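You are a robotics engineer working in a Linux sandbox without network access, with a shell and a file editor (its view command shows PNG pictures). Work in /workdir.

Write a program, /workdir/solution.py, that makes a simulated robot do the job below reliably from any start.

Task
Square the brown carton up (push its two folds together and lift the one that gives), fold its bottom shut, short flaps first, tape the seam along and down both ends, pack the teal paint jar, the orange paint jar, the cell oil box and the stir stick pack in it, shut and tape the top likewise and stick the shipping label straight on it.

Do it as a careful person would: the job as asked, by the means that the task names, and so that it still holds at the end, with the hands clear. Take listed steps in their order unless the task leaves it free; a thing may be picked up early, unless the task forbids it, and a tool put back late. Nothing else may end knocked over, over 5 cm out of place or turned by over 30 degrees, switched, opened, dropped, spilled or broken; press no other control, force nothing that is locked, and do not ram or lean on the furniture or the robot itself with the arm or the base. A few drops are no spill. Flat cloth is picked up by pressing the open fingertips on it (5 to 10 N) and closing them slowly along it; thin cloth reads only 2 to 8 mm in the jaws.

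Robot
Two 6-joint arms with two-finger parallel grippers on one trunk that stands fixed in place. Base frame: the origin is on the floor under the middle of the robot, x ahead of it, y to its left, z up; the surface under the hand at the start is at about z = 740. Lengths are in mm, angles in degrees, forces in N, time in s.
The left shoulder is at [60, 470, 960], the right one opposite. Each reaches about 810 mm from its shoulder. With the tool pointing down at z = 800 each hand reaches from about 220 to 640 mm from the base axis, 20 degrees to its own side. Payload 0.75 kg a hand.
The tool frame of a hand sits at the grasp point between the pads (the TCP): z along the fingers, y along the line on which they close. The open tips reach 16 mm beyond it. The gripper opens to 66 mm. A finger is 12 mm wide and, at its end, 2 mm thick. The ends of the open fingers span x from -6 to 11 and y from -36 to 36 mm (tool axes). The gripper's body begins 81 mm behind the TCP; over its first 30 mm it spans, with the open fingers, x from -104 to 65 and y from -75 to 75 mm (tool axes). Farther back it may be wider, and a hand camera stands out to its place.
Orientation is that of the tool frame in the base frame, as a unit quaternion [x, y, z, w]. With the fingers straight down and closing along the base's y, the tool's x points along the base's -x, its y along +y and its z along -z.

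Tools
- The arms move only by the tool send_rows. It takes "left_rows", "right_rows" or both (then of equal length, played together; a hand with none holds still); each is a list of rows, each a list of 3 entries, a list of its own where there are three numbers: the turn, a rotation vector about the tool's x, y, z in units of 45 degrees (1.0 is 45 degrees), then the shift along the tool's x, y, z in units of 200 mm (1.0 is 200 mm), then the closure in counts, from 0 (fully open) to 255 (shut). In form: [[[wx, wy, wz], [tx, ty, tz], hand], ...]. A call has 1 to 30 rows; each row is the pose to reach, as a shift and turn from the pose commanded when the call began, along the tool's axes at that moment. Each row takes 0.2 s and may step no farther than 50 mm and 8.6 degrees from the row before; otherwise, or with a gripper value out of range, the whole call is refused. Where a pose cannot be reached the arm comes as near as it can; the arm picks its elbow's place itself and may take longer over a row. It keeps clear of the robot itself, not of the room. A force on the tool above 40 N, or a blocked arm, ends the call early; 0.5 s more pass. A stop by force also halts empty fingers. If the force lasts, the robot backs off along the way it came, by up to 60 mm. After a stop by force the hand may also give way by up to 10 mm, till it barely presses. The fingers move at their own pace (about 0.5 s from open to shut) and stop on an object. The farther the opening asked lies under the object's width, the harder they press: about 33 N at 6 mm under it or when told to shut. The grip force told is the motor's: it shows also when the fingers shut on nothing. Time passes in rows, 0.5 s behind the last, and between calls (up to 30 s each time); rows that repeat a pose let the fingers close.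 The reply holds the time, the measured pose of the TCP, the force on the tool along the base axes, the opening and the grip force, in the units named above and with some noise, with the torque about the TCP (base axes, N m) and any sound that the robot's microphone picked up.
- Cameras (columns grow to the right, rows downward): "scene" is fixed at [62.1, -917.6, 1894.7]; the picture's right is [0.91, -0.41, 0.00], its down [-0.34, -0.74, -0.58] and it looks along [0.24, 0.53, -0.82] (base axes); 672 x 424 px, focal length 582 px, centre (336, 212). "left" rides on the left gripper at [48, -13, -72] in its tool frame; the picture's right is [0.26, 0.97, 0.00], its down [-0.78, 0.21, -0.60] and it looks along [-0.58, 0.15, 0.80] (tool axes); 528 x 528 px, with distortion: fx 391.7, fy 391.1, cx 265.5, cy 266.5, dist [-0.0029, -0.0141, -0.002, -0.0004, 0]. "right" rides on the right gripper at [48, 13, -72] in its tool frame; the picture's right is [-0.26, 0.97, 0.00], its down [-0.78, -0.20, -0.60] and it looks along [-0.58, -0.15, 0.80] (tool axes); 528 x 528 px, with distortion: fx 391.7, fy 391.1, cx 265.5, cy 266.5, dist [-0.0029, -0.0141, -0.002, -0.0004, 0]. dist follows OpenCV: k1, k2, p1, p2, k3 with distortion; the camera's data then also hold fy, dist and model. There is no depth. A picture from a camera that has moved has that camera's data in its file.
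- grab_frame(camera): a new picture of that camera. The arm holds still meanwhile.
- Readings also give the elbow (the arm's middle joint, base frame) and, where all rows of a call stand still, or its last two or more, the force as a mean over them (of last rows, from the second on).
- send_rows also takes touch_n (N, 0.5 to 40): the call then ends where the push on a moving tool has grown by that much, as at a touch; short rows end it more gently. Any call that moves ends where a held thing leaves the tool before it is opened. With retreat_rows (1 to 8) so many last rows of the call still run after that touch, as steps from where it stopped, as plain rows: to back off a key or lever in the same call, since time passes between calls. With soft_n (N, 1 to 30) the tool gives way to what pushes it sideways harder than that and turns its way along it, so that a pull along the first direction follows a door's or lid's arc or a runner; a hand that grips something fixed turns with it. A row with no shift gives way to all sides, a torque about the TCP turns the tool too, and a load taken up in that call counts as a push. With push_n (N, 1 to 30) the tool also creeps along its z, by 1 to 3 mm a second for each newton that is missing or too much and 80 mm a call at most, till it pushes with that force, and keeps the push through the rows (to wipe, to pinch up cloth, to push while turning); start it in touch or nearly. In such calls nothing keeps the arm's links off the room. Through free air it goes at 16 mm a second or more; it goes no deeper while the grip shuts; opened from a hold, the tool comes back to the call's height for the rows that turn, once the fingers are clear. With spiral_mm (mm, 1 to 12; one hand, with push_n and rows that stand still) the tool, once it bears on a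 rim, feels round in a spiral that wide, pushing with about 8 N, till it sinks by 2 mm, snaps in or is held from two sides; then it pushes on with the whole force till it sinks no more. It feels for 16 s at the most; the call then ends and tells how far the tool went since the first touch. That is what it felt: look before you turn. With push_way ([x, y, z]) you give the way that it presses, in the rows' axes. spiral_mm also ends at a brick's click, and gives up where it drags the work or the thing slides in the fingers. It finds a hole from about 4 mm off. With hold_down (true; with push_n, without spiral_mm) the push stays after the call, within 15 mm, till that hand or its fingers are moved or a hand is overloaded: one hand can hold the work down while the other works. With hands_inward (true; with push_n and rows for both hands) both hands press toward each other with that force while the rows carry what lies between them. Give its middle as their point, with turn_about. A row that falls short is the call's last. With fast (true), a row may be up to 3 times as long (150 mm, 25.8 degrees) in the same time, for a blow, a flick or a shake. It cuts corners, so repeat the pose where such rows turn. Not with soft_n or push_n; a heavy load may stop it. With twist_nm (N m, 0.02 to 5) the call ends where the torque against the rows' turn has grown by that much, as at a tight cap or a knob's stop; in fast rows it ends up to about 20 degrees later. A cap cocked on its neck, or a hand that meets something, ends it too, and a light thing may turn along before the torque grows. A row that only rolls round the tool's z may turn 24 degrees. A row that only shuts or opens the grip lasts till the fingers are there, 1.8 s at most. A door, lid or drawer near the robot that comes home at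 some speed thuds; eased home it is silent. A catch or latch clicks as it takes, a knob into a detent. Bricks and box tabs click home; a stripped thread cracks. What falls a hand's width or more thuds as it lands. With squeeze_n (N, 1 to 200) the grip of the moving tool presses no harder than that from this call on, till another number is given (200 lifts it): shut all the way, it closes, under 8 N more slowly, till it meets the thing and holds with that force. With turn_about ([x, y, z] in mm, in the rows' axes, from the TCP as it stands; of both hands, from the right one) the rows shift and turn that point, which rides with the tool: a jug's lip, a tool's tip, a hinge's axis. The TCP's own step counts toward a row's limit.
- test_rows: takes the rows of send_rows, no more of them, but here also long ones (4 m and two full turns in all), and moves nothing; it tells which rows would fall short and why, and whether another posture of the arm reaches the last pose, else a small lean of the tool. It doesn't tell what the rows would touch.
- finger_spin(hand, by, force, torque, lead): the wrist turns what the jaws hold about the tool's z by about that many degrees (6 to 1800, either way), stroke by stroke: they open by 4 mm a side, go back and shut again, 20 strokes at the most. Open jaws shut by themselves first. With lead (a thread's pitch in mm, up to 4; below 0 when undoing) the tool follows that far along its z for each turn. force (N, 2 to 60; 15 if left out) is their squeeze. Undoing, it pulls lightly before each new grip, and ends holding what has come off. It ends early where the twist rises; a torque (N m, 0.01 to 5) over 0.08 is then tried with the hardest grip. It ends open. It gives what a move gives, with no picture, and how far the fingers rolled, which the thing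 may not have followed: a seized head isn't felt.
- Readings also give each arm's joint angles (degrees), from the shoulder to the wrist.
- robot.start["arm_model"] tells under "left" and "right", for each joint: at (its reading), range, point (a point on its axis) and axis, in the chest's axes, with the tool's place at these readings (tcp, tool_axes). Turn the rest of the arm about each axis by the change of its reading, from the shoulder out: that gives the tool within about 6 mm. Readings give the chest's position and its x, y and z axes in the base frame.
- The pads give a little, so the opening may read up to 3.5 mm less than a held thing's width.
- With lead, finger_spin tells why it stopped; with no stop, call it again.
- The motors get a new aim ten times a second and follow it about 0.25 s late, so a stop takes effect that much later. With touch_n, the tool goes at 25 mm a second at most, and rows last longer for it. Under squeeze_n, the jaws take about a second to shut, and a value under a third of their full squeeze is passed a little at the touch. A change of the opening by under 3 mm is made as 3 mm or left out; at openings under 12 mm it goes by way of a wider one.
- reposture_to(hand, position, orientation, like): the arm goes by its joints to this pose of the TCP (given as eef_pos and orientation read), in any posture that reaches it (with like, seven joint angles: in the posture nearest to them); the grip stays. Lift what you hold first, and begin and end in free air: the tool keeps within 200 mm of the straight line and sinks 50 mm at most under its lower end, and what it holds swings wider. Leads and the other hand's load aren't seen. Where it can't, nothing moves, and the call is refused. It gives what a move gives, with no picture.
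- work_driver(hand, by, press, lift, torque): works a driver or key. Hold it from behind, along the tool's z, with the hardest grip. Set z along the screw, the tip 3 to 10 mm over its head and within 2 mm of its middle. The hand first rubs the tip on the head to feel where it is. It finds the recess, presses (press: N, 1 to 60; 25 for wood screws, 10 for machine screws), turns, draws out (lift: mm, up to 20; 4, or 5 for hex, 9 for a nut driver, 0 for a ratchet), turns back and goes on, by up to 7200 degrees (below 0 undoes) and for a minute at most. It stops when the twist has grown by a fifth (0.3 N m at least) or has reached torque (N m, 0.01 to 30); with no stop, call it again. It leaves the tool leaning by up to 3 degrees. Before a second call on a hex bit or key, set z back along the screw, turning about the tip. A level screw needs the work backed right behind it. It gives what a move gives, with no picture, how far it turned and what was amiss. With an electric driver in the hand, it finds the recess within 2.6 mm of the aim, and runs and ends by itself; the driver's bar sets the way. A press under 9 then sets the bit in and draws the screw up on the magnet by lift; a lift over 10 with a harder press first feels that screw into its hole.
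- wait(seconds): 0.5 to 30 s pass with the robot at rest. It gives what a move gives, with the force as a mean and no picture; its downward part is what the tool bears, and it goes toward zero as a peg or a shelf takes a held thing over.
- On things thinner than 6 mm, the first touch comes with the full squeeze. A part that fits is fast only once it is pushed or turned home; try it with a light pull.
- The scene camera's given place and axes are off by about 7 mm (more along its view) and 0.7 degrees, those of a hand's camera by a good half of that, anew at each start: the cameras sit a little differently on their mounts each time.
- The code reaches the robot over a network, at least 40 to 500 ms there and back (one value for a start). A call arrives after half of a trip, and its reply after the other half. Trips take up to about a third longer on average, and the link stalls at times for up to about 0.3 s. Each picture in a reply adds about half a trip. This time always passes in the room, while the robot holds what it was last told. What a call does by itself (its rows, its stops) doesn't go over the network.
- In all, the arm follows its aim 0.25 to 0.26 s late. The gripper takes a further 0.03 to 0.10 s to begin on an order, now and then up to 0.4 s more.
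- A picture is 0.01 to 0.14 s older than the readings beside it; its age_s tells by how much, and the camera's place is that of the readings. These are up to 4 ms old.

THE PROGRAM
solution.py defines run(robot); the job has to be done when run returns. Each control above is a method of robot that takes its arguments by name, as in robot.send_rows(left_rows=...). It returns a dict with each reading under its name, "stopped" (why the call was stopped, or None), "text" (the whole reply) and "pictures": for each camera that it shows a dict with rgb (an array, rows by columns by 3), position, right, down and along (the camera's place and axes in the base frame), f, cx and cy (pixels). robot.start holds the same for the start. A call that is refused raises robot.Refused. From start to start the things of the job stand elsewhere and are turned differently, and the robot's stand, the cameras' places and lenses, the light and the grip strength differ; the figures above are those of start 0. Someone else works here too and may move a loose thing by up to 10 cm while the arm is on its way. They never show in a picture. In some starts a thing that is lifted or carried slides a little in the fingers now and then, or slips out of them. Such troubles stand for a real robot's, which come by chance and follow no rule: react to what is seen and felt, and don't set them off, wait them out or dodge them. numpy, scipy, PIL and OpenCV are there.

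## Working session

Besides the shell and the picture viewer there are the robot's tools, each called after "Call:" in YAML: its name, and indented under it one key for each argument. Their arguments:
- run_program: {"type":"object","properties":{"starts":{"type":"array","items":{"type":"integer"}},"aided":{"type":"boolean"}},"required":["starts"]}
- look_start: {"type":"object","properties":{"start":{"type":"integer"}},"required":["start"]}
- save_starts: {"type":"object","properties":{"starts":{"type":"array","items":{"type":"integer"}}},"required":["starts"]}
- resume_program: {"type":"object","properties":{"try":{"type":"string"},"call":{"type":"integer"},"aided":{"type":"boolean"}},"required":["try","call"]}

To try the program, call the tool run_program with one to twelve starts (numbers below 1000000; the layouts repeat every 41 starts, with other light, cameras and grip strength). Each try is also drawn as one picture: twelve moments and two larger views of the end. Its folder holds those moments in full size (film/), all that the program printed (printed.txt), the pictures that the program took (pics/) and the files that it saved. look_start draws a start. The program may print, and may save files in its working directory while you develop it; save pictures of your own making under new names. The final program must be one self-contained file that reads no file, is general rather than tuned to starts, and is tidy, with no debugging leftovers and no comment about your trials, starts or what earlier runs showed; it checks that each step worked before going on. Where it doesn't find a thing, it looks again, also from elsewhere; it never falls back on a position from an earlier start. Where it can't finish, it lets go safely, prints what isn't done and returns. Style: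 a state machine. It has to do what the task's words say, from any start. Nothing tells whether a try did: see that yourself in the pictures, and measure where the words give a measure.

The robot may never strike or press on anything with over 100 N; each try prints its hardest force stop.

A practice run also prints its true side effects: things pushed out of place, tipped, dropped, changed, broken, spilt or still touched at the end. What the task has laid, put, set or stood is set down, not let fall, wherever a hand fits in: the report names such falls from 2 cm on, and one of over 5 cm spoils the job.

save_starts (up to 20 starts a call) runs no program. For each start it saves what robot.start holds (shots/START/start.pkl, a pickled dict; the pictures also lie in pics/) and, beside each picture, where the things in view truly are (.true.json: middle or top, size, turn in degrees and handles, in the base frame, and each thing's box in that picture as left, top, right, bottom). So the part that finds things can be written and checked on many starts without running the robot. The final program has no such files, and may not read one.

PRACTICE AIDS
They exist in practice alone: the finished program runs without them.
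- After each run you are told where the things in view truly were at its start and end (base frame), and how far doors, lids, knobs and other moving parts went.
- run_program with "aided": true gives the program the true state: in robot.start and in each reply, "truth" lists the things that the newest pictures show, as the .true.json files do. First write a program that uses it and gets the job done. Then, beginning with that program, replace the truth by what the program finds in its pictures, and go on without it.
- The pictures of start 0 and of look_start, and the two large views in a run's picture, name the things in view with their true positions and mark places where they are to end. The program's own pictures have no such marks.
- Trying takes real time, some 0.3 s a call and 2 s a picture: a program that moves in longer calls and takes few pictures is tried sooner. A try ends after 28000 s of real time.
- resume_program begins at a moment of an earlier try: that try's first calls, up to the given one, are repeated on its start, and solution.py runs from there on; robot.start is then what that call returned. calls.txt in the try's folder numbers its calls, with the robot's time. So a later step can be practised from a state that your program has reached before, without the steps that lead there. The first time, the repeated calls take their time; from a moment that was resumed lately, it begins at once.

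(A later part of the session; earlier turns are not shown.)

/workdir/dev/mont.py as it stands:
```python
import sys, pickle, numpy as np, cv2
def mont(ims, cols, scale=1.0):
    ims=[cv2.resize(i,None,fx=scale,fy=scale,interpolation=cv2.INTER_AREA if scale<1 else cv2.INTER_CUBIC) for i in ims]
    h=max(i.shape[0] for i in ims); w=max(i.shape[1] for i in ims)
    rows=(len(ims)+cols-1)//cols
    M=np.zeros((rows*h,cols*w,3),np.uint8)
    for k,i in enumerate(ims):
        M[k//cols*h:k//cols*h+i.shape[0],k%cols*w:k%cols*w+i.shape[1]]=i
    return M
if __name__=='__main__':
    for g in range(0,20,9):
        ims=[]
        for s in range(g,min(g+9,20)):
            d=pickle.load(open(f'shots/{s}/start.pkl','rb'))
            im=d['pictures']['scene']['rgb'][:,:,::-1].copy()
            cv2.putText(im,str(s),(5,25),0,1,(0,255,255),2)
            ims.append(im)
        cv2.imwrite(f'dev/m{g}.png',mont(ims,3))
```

View /workdir/dev/m9.png

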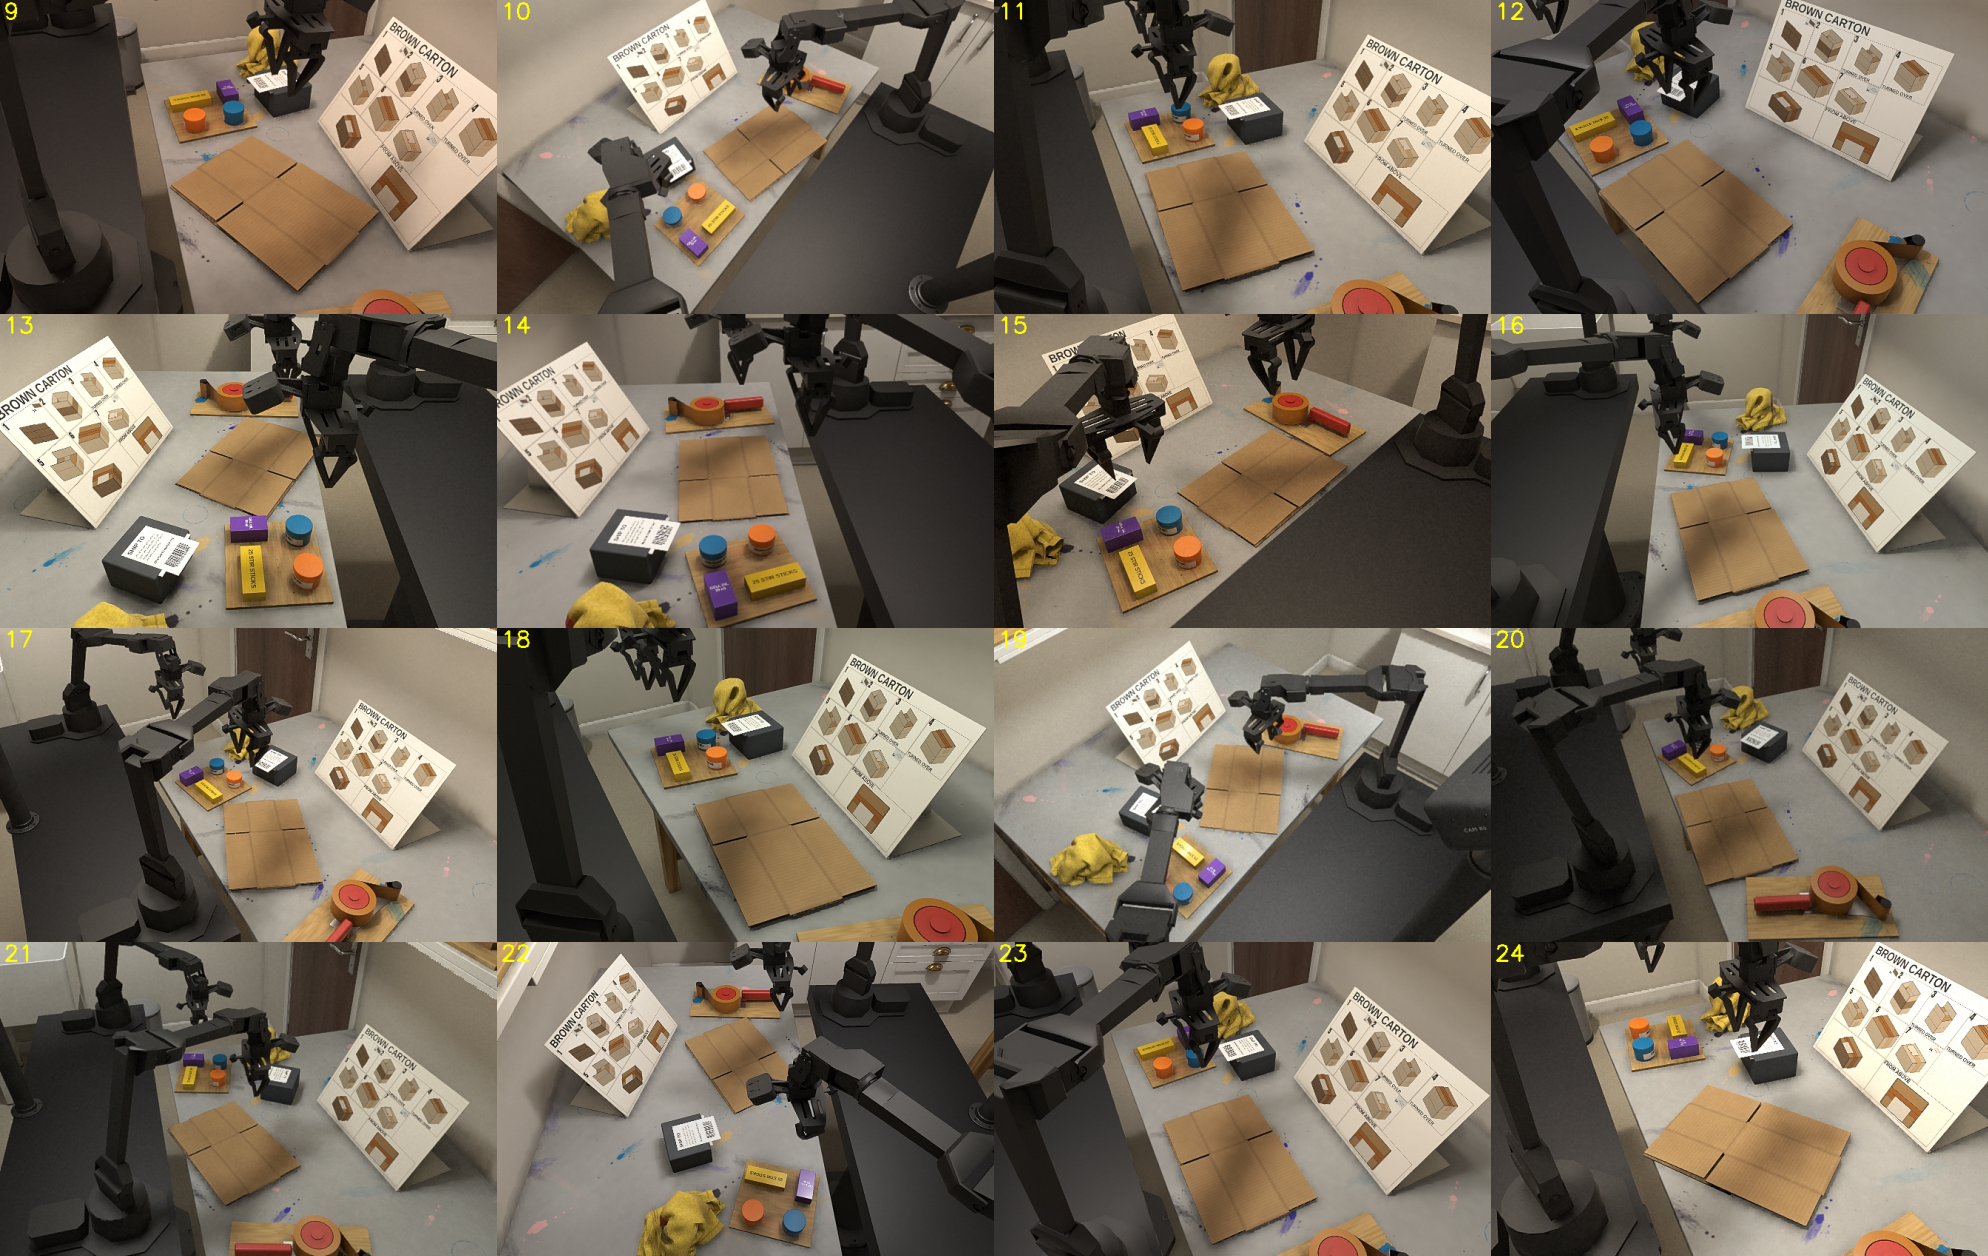

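View /workdir/dev/m25.png

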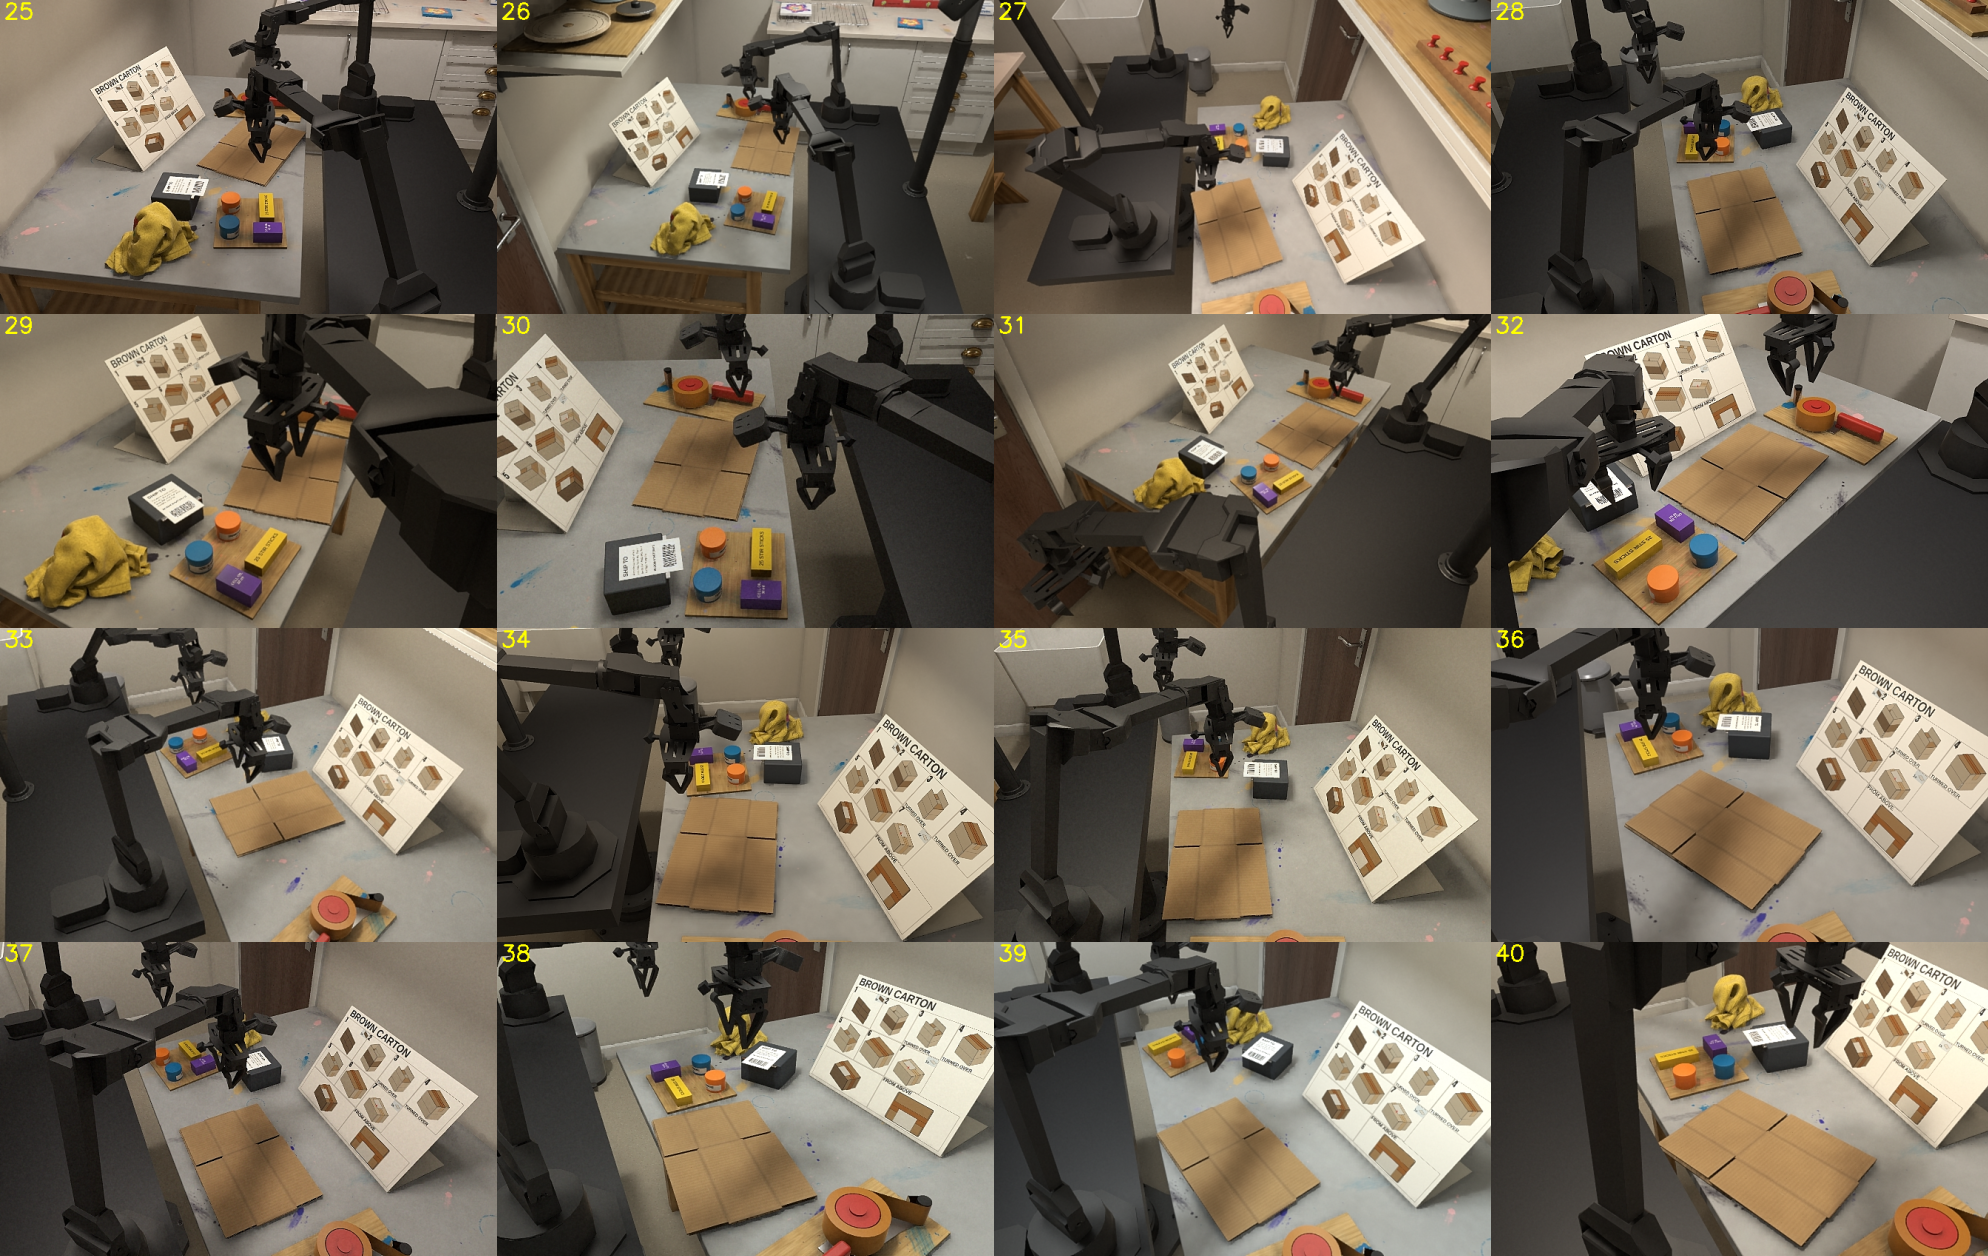

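```bash
cd /workdir; cat > solution.py <<'E'
import numpy as np, os, sys
from scipy.spatial.transform import Rotation as Rot

def Rz(a): return Rot.from_euler('z',a,degrees=True).as_matrix()
def Ry(a): return Rot.from_euler('y',a,degrees=True).as_matrix()
def Rx(a): return Rot.from_euler('x',a,degrees=True).as_matrix()
DOWN=np.diag([-1.,1,-1])
def run(robot):
    print(os.getcwd(), os.listdir('.'))
    st=robot.start
    cmd={h:(np.array(st[h+'_eef_pos'],float),Rot.from_quat(st[h+'_orientation']).as_matrix()) for h in ('left','right')}
    def move(h,p,R,g=0):
        p=np.array(p,float)
        p0,R0=cmd[h]
        rv=Rot.from_matrix(R0.T@R).as_rotvec(degrees=True); t=R0.T@(p-p0)
        n=int(max(np.linalg.norm(t)/30,np.linalg.norm(rv)/7))+1
        rows=[[list(rv*k/n/45),list(t*k/n/200),g] for k in range(1,n+1)]
        r=robot.send_rows(**{h+'_rows':rows})
        cmd[h]=(p,R)
        print(h,'cmd',p,'err',np.round(np.array(r[h+'_eef_pos'])-p,1),np.round(Rot.from_matrix(Rot.from_quat(r[h+'_orientation']).as_matrix()@R.T).as_rotvec(degrees=True),1),r[h+'_ft_force'],r['stopped'],list(r['pictures']))
        return r
    r=move('right',[450,-330,1000],Ry(-25)@DOWN)
    print(r['text']); print(r.keys()); print(r.get('truth'))
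    r=robot.grab_frame(camera='right'); print(r['text']); print(r.keys())
    move('right',[520,-330,950],Ry(-40)@DOWN); robot.grab_frame(camera='right')
    move('right',[330,-660,950],DOWN); r=robot.grab_frame(camera='right');print(r.get('truth'))
    move('right',[400,-660,950],Ry(35)@DOWN); r=robot.grab_frame(camera='right');print(r.get('truth'))
    move('right',[500,-660,870],Ry(35)@DOWN); r=robot.grab_frame(camera='right')
    move('right',[430,-560,900],Rz(-90)@DOWN); r=robot.grab_frame(camera='right')
    move('right',[480,-590,830],Rz(-90)@Ry(-20)@DOWN); r=robot.grab_frame(camera='right')
    move('right',[400,-400,1000],DOWN); r=robot.grab_frame(camera='scene')
    move('left',[470,50,880],Rz(-21)@DOWN); r=robot.grab_frame(camera='left')
E
```

```text
(no output)
```

Call:
run_program:
  starts: [0]
  aided: true

```text
start 0: the program ran to its end; ended at 21 s after 18 calls; force stops 0; side effects: none; picture: runs/005_start0/film.png
truly, at the start (base frame, mm): teal paint jar middle [441.0, 78.0, 769.0], turned -94.0 degrees; brown carton inside top [313.0, -268.0, 818.0], turned -83.0 degrees; orange paint jar middle [434.0, -21.0, 769.0], turned -94.0 degrees; cell oil box middle [343.0, 101.0, 766.0], turned -94.0 degrees; stir stick pack middle [335.0, -2.0, 761.0], turned -94.0 degrees; shipping label middle [558.0, -1.0, 815.0], turned -111.0 degrees; order board middle [382.0, 33.0, 744.0], turned -94.0 degrees; brown carton back wall middle [376.0, -412.0, 751.0], turned to 178.0 degrees (shut 90.0, open 0.0); brown carton left wall middle [354.0, -233.0, 748.0], turned to 2.0 degrees (shut 90.0, open 0.0); brown carton back top flap middle [464.0, -401.0, 751.0], turned to 0.0 degrees (shut 90.0, open 0.0); brown carton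 back bottom flap middle [288.0, -423.0, 751.0], turned to 0.0 degrees (shut 90.0, open 0.0); brown carton front top flap middle [446.0, -252.0, 742.0], turned to 0.0 degrees (shut 90.0, open 0.0); brown carton front bottom flap middle [269.0, -274.0, 742.0], turned to 0.0 degrees (shut 90.0, open 0.0); brown carton left top flap middle [438.0, -223.0, 748.0], turned to 0.0 degrees (shut 90.0, open 0.0); brown carton left bottom flap middle [269.0, -243.0, 748.0], turned to 0.0 degrees (shut 90.0, open 0.0); label feeder middle [583.0, -10.0, 777.0], turned -111.0 degrees
truly, at the end (base frame, mm): teal paint jar middle [441.0, 78.0, 769.0], turned -94.0 degrees; brown carton inside top [313.0, -268.0, 818.0], turned -83.0 degrees; orange paint jar middle [434.0, -21.0, 769.0], turned -94.0 degrees; cell oil box middle [343.0, 101.0, 766.0], turned -94.0 degrees; stir stick pack middle [335.0, -2.0, 761.0], turned -94.0 degrees; shipping label middle [558.0, -1.0, 815.0], turned -111.0 degrees; order board middle [382.0, 33.0, 744.0], turned -94.0 degrees; label feeder middle [583.0, -10.0, 777.0], turned -111.0 degrees; rumpled yellow t-shirt middle [607.0, 183.0, 776.0], its own corners (two of the hem, then the upper outer ends) [[607.0, 263.0, 742.0], [618.0, 190.0, 742.0], [515.0, 136.0, 741.0], [690.0, 238.0, 741.0]], the middle of its top edge [594.0, 101.0, 745.0], 19% lying open; brown carton back wall middle [376.0, -412.0, 751.0], turned to 178.0 degrees (shut 90.0, open 0.0); brown carton back top flap middle [464.0, -401.0, 751.0], turned to 0.0 degrees (shut 90.0, open 0.0); brown carton back bottom flap middle [288.0, -423.0, 751.0], turned to 0.0 degrees (shut 90.0, open 0.0); brown carton front top flap middle [446.0, -252.0, 742.0], turned to 0.0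 degrees (shut 90.0, open 0.0); brown carton left wall middle [354.0, -233.0, 748.0], turned to 2.0 degrees (shut 90.0, open 0.0); brown carton left top flap middle [438.0, -223.0, 748.0], turned to 0.0 degrees (shut 90.0, open 0.0); brown carton front bottom flap middle [269.0, -274.0, 742.0], turned to 0.0 degrees (shut 90.0, open 0.0)
truly, parts that move: brown carton back wall turns from 90 (shut) to 0 (open) degrees: 178 at the start, 178 to 178 on the way, 178 at the end; brown carton left wall turns from 90 (shut) to 0 (open) degrees: 2 at the start, 2 to 2 on the way, 2 at the end; brown carton back top flap turns from 90 (shut) to 0 (open) degrees: 0 at the start, 0 to 0 on the way, 0 at the end; brown carton back bottom flap turns from 90 (shut) to 0 (open) degrees: 0 at the start, 0 to 0 on the way, 0 at the end; brown carton front top flap turns from 90 (shut) to 0 (open) degrees: 0 at the start, 0 to 0 on the way, 0 at the end; brown carton front bottom flap turns from 90 (shut) to 0 (open) degrees: 0 at the start, 0 to 0 on the way, 0 at the end; brown carton left top flap turns from 90 (shut) to 0 (open) degrees: 0 at the start, 0 to 0 on the way, 0 at the end; brown carton left bottom flap turns from 90 (shut) to 0 (open) degrees: 0 at the start, 0 to 0 on the way, 0 at the end
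, {'name': 'red tape gun', 'centre': [464.0, -672.0, 777.0], 'size': [307.0, 125.0, 58.0], 'yaw': -6.0, 'tilt': 0, 'foot_top_z': [748.0, 806.0], 'handles': [[369.0, -679.0, 777.0]]}, {'name': 'tape gun board', 'centre': [464.0, -681.0, 744.0], 'size': [170.0, 340.0, 8.0], 'yaw': -98.0, 'tilt': 0, 'foot_top_z': [740.0, 748.0]}, {'name': 'order board', 'centre': [382.0, 33.0, 744.0], 'size': [200.0, 190.0, 8.0], 'yaw': -94.0, 'tilt': 0, 'foot_top_z': [740.0, 748.0]}, {'name': 'brown carton right wall', 'centre': [380.0, -442.0, 744.0], 'moves': 'turns', 'axis': [-0.99, -0.12, 0.0], 'pivot': [370.0, -367.0, 743.0], 'now': 2.0, 'shut_open': [90.0, 0.0]}, {'name': 'brown carton right bottom flap', 'centre': [295.0, -452.0, 744.0], 'handles': [[263.0, -432.0, 744.0]], 'moves': 'turns', 'axis': [-0.12, 0.99, -0.03], 'pivot': [333.0, -447.0, 744.0], 'now': -0.0, 'shut_open': [90.0, 0.0]}, {'name': 'label feeder', 'centre': [583.0, -10.0, 777.0], 'size': [120.0, 118.0, 75.0], 'yaw': -111.0, 'tilt': 0, 'foot_top_z': [740.0, 815.0]}, {'name': 'brown carton back wall', 'centre': [376.0, -412.0, 751.0], 'moves': 'turns', 'axis': [-0.99, -0.12, 0.0], 'pivot': [389.0, -516.0, 749.0], 'now': 178.0, 'shut_open': [90.0, 0.0]}, {'name': 'brown carton back bottom flap', 'centre': [288.0, -423.0, 751.0], 'handles': [[262.0, -460.0, 751.0]], 'moves': 'turns', 'axis': [0.12, -0.99, 0.0], 'pivot': [326.0, -418.0, 751.0], 'now': 0.0, 'shut_open': [90.0, 0.0]}, {'name': 'brown carton back top flap', 'centre': [464.0, -401.0, 751.0], 'handles': [[494.0, -397.0, 751.0]], 'moves': 'turns', 'axis': [-0.12, 0.99, 0.0], 'pivot': [426.0, -406.0, 751.0], 'now': 0.0, 'shut_open': [90.0, 0.0]}, {'name': 'rumpled yellow t-shirt', 'centre': [607.0, 183.0, 776.0], 'corners': [[502.0, 131.0, 745.0], [579.0, 92.0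, 753.0], [710.0, 244.0, 746.0], [625.0, 280.0, 751.0]], 'top_z': 865.0, 'own_corners': [[607.0, 263.0, 742.0], [618.0, 190.0, 742.0], [515.0, 136.0, 741.0], [690.0, 238.0, 741.0]], 'lies_open': 0.19, 'neck': [594.0, 101.0, 745.0]}]
right cmd [ 500. -660.  870.] err [-0.7  1.1 -1.3] [0.5 0.1 0.1] [-16.5, 5.7, -1.5] None []
right cmd [ 430. -560.  900.] err [ 1.8  1.5 -5.6] [ 0.8  0.6 -0. ] [9.7, -2.4, -1.6] None []
right cmd [ 480. -590.  830.] err [-3.3  4.2 -1. ] [ 1.   0.4 -0.2] [-6.9, 0.3, 1.4] None []
right cmd [ 400. -400. 1000.] err [-1.3 -1.6 -7.3] [-0.2  0.8 -0.3] [1.2, 0.3, -4.1] None []
left cmd [470.  50. 880.] err [ 1.5 -2.1  3.7] [-0.2  0.2  0.3] [-11.4, 11.9, -1.3] None []
```

```bash
cd /workdir/runs/005_start0; ls . pics film; cat calls.txt; cut -c1-400 printed.txt | head -70
```

```text
.:
calls.txt
film
film.png
pics
printed.txt
solution.py

film:
00_0s.png
01_0s.png
02_6s.png
03_6s.png
04_14s.png
05_14s.png
06_19s.png
07_19s.png
08_19s.png
09_19s.png
10_21s.png
11_21s.png

pics:
000_left.json
000_left.png
000_right.json
000_right.png
000_scene.json
000_scene.png
002_right.json
002_right.png
004_right.json
004_right.png
007_right.json
007_right.png
009_right.json
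009_right.png
011_right.json
011_right.png
014_right.json
014_right.png
016_right.json
016_right.png
019_scene.json
019_scene.png
021_left.json
021_left.png
1 1.5 s send_rows
2 1.6 s grab_frame
3 2.9 s send_rows
4 3.0 s grab_frame
5 6.3 s send_rows
6 6.5 s grab_frame
7 8.3 s send_rows
8 8.5 s grab_frame
9 10.2 s send_rows
10 10.3 s grab_frame
11 13.8 s send_rows
12 13.9 s grab_frame
13 15.4 s send_rows
14 15.5 s grab_frame
15 19.0 s send_rows
16 19.1 s grab_frame
17 21.2 s send_rows
18 21.4 s grab_frame
/workdir/runs/005_start0 ['.link', 'solution.py', 'printed.txt', 'pics']
right cmd [ 450. -330. 1000.] err [-0.4  0.5  4.5] [0.2 0.  0. ] [1.1, 0.4, 4.6] None []
t: 1.5
left_eef_pos: [347.8, 49.6, 973.9]
left_orientation: [0.003, 1.0, 0.008, -0.006]
left_ft_force: [-3.5, 5.1, -1.9]
left_ft_torque: [-0.26, -0.13, 0.0]
left_finger_gap: 65.9
left_finger_force: 0.0
left_joint angles: [55.5, 33.0, 0.0, 58.0, 0.1, 90.2, 55.2]
left_elbow: [181.0, 294.0, 1178.9]
right_eef_pos: [449.6, -329.5, 1004.5]
right_orientation: [0.0, 0.976, 0.002, 0.216]
right_ft_force: [1.1, 0.4, 4.6]
right_ft_torque: [0.01, 0.22, -0.05]
right_finger_gap: 65.9
right_finger_force: 0.2
right_joint angles: [24.6, -2.6, 0.0, 107.5, -12.5, 52.8, 30.2]
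right_elbow: [102.1, -451.0, 1262.0]
right joints allow a turn about the tool's z of: [140.0, -200.0]
chest position: [-0.1, 0.0, 959.9]
chest axes: [[1.0, 0.0, 0.0], [0.0, 1.0, 0.0], [0.0, 0.0, 1.0]]
dict_keys(['stopped', 'text', 't', 'left_eef_pos', 'left_orientation', 'left_ft_force', 'left_ft_torque', 'left_finger_gap', 'left_finger_force', 'left_joint angles', 'left_elbow', 'right_eef_pos', 'right_orientation', 'right_ft_force', 'right_ft_torque', 'right_finger_gap', 'right_finger_force', 'right_joint angles', 'right_elbow', "right joints allow a turn about the tool's z of", 'chest positio
[{'name': 'teal paint jar', 'centre': [441.0, 78.0, 769.0], 'size': [54.0, 54.0, 42.0], 'yaw': -94.0, 'tilt': 0, 'foot_top_z': [748.0, 790.0]}, {'name': 'brown carton inside', 'top': [313.0, -268.0, 818.0], 'size': [198.0, 138.0], 'yaw': -83.0}, {'name': 'orange paint jar', 'centre': [434.0, -21.0, 769.0], 'size': [54.0, 54.0, 42.0], 'yaw': -94.0, 'tilt': 0, 'foot_top_z': [748.0, 790.0]}, {'name':
taken
dict_keys(['stopped', 'text', 'taken', 'truth', 'pictures'])
right cmd [ 520. -330.  950.] err [-0.8  1.5  5.1] [ 0.1 -0.2 -0.3] [1.5, 0.2, 3.8] None []
right cmd [ 330. -660.  950.] err [-0.2  3.2 -2. ] [ 1.1 -0.3 -0.2] [-6.2, 4.2, -2.6] None []
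[{'name': 'teal paint jar', 'centre': [441.0, 78.0, 769.0], 'size': [54.0, 54.0, 42.0], 'yaw': -94.0, 'tilt': 0, 'foot_top_z': [748.0, 790.0]}, {'name': 'brown carton inside', 'top': [313.0, -268.0, 818.0], 'size': [198.0, 138.0], 'yaw': -83.0}, {'name': 'orange paint jar', 'centre': [434.0, -21.0, 769.0], 'size': [54.0, 54.0, 42.0], 'yaw': -94.0, 'tilt': 0, 'foot_top_z': [748.0, 790.0]}, {'name':
right cmd [ 400. -660.  950.] err [-0.6  1.3 -2.6] [ 1.1 -0.6  0. ] [-10.6, 4.1, -1.0] None []
[{'name': 'teal paint jar', 'centre': [441.0, 78.0, 769.0], 'size': [54.0, 54.0, 42.0], 'yaw': -94.0, 'tilt': 0, 'foot_top_z': [748.0, 790.0]}, {'name': 'brown carton inside', 'top': [313.0, -268.0, 818.0], 'size': [198.0, 138.0], 'yaw': -83.0}, {'name': 'orange paint jar', 'centre': [434.0, -21.0, 769.0], 'size': [54.0, 54.0, 42.0], 'yaw': -94.0, 'tilt': 0, 'foot_top_z': [748.0, 790.0]}, {'name':
right cmd [ 500. -660.  870.] err [-0.7  1.1 -1.3] [0.5 0.1 0.1] [-16.5, 5.7, -1.5] None []
right cmd [ 430. -560.  900.] err [ 1.8  1.5 -5.6] [ 0.8  0.6 -0. ] [9.7, -2.4, -1.6] None []
right cmd [ 480. -590.  830.] err [-3.3  4.2 -1. ] [ 1.   0.4 -0.2] [-6.9, 0.3, 1.4] None []
right cmd [ 400. -400. 1000.] err [-1.3 -1.6 -7.3] [-0.2  0.8 -0.3] [1.2, 0.3, -4.1] None []
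left cmd [470.  50. 880.] err [ 1.5 -2.1  3.7] [-0.2  0.2  0.3] [-11.4, 11.9, -1.3] None []
```

```bash
cd /workdir; cat > dev/pm.py <<'E'
#!/usr/bin/env python3
# usage: pm.py out cols scale files...
import sys; sys.path.insert(0,'/workdir/dev')
from mont import *
import os
out,cols,sc=sys.argv[1],int(sys.argv[2]),float(sys.argv[3])
ims=[]
for f in sys.argv[4:]:
    im=cv2.imread(f); cv2.putText(im,os.path.basename(f)[:-4],(4,18),0,0.6,(0,255,255),2); ims.append(im)
cv2.imwrite(out,mont(ims,cols,sc))
E
chmod +x dev/pm.py; P=runs/005_start0/pics; dev/pm.py dev/a.png 2 1.8 $P/002_right.png $P/004_right.png;  dev/pm.py dev/b.png 3 1.25 $P/007_right.png $P/009_right.png $P/011_right.png $P/014_right.png $P/016_right.png $P/021_left.png
```

```text
(no output)
```

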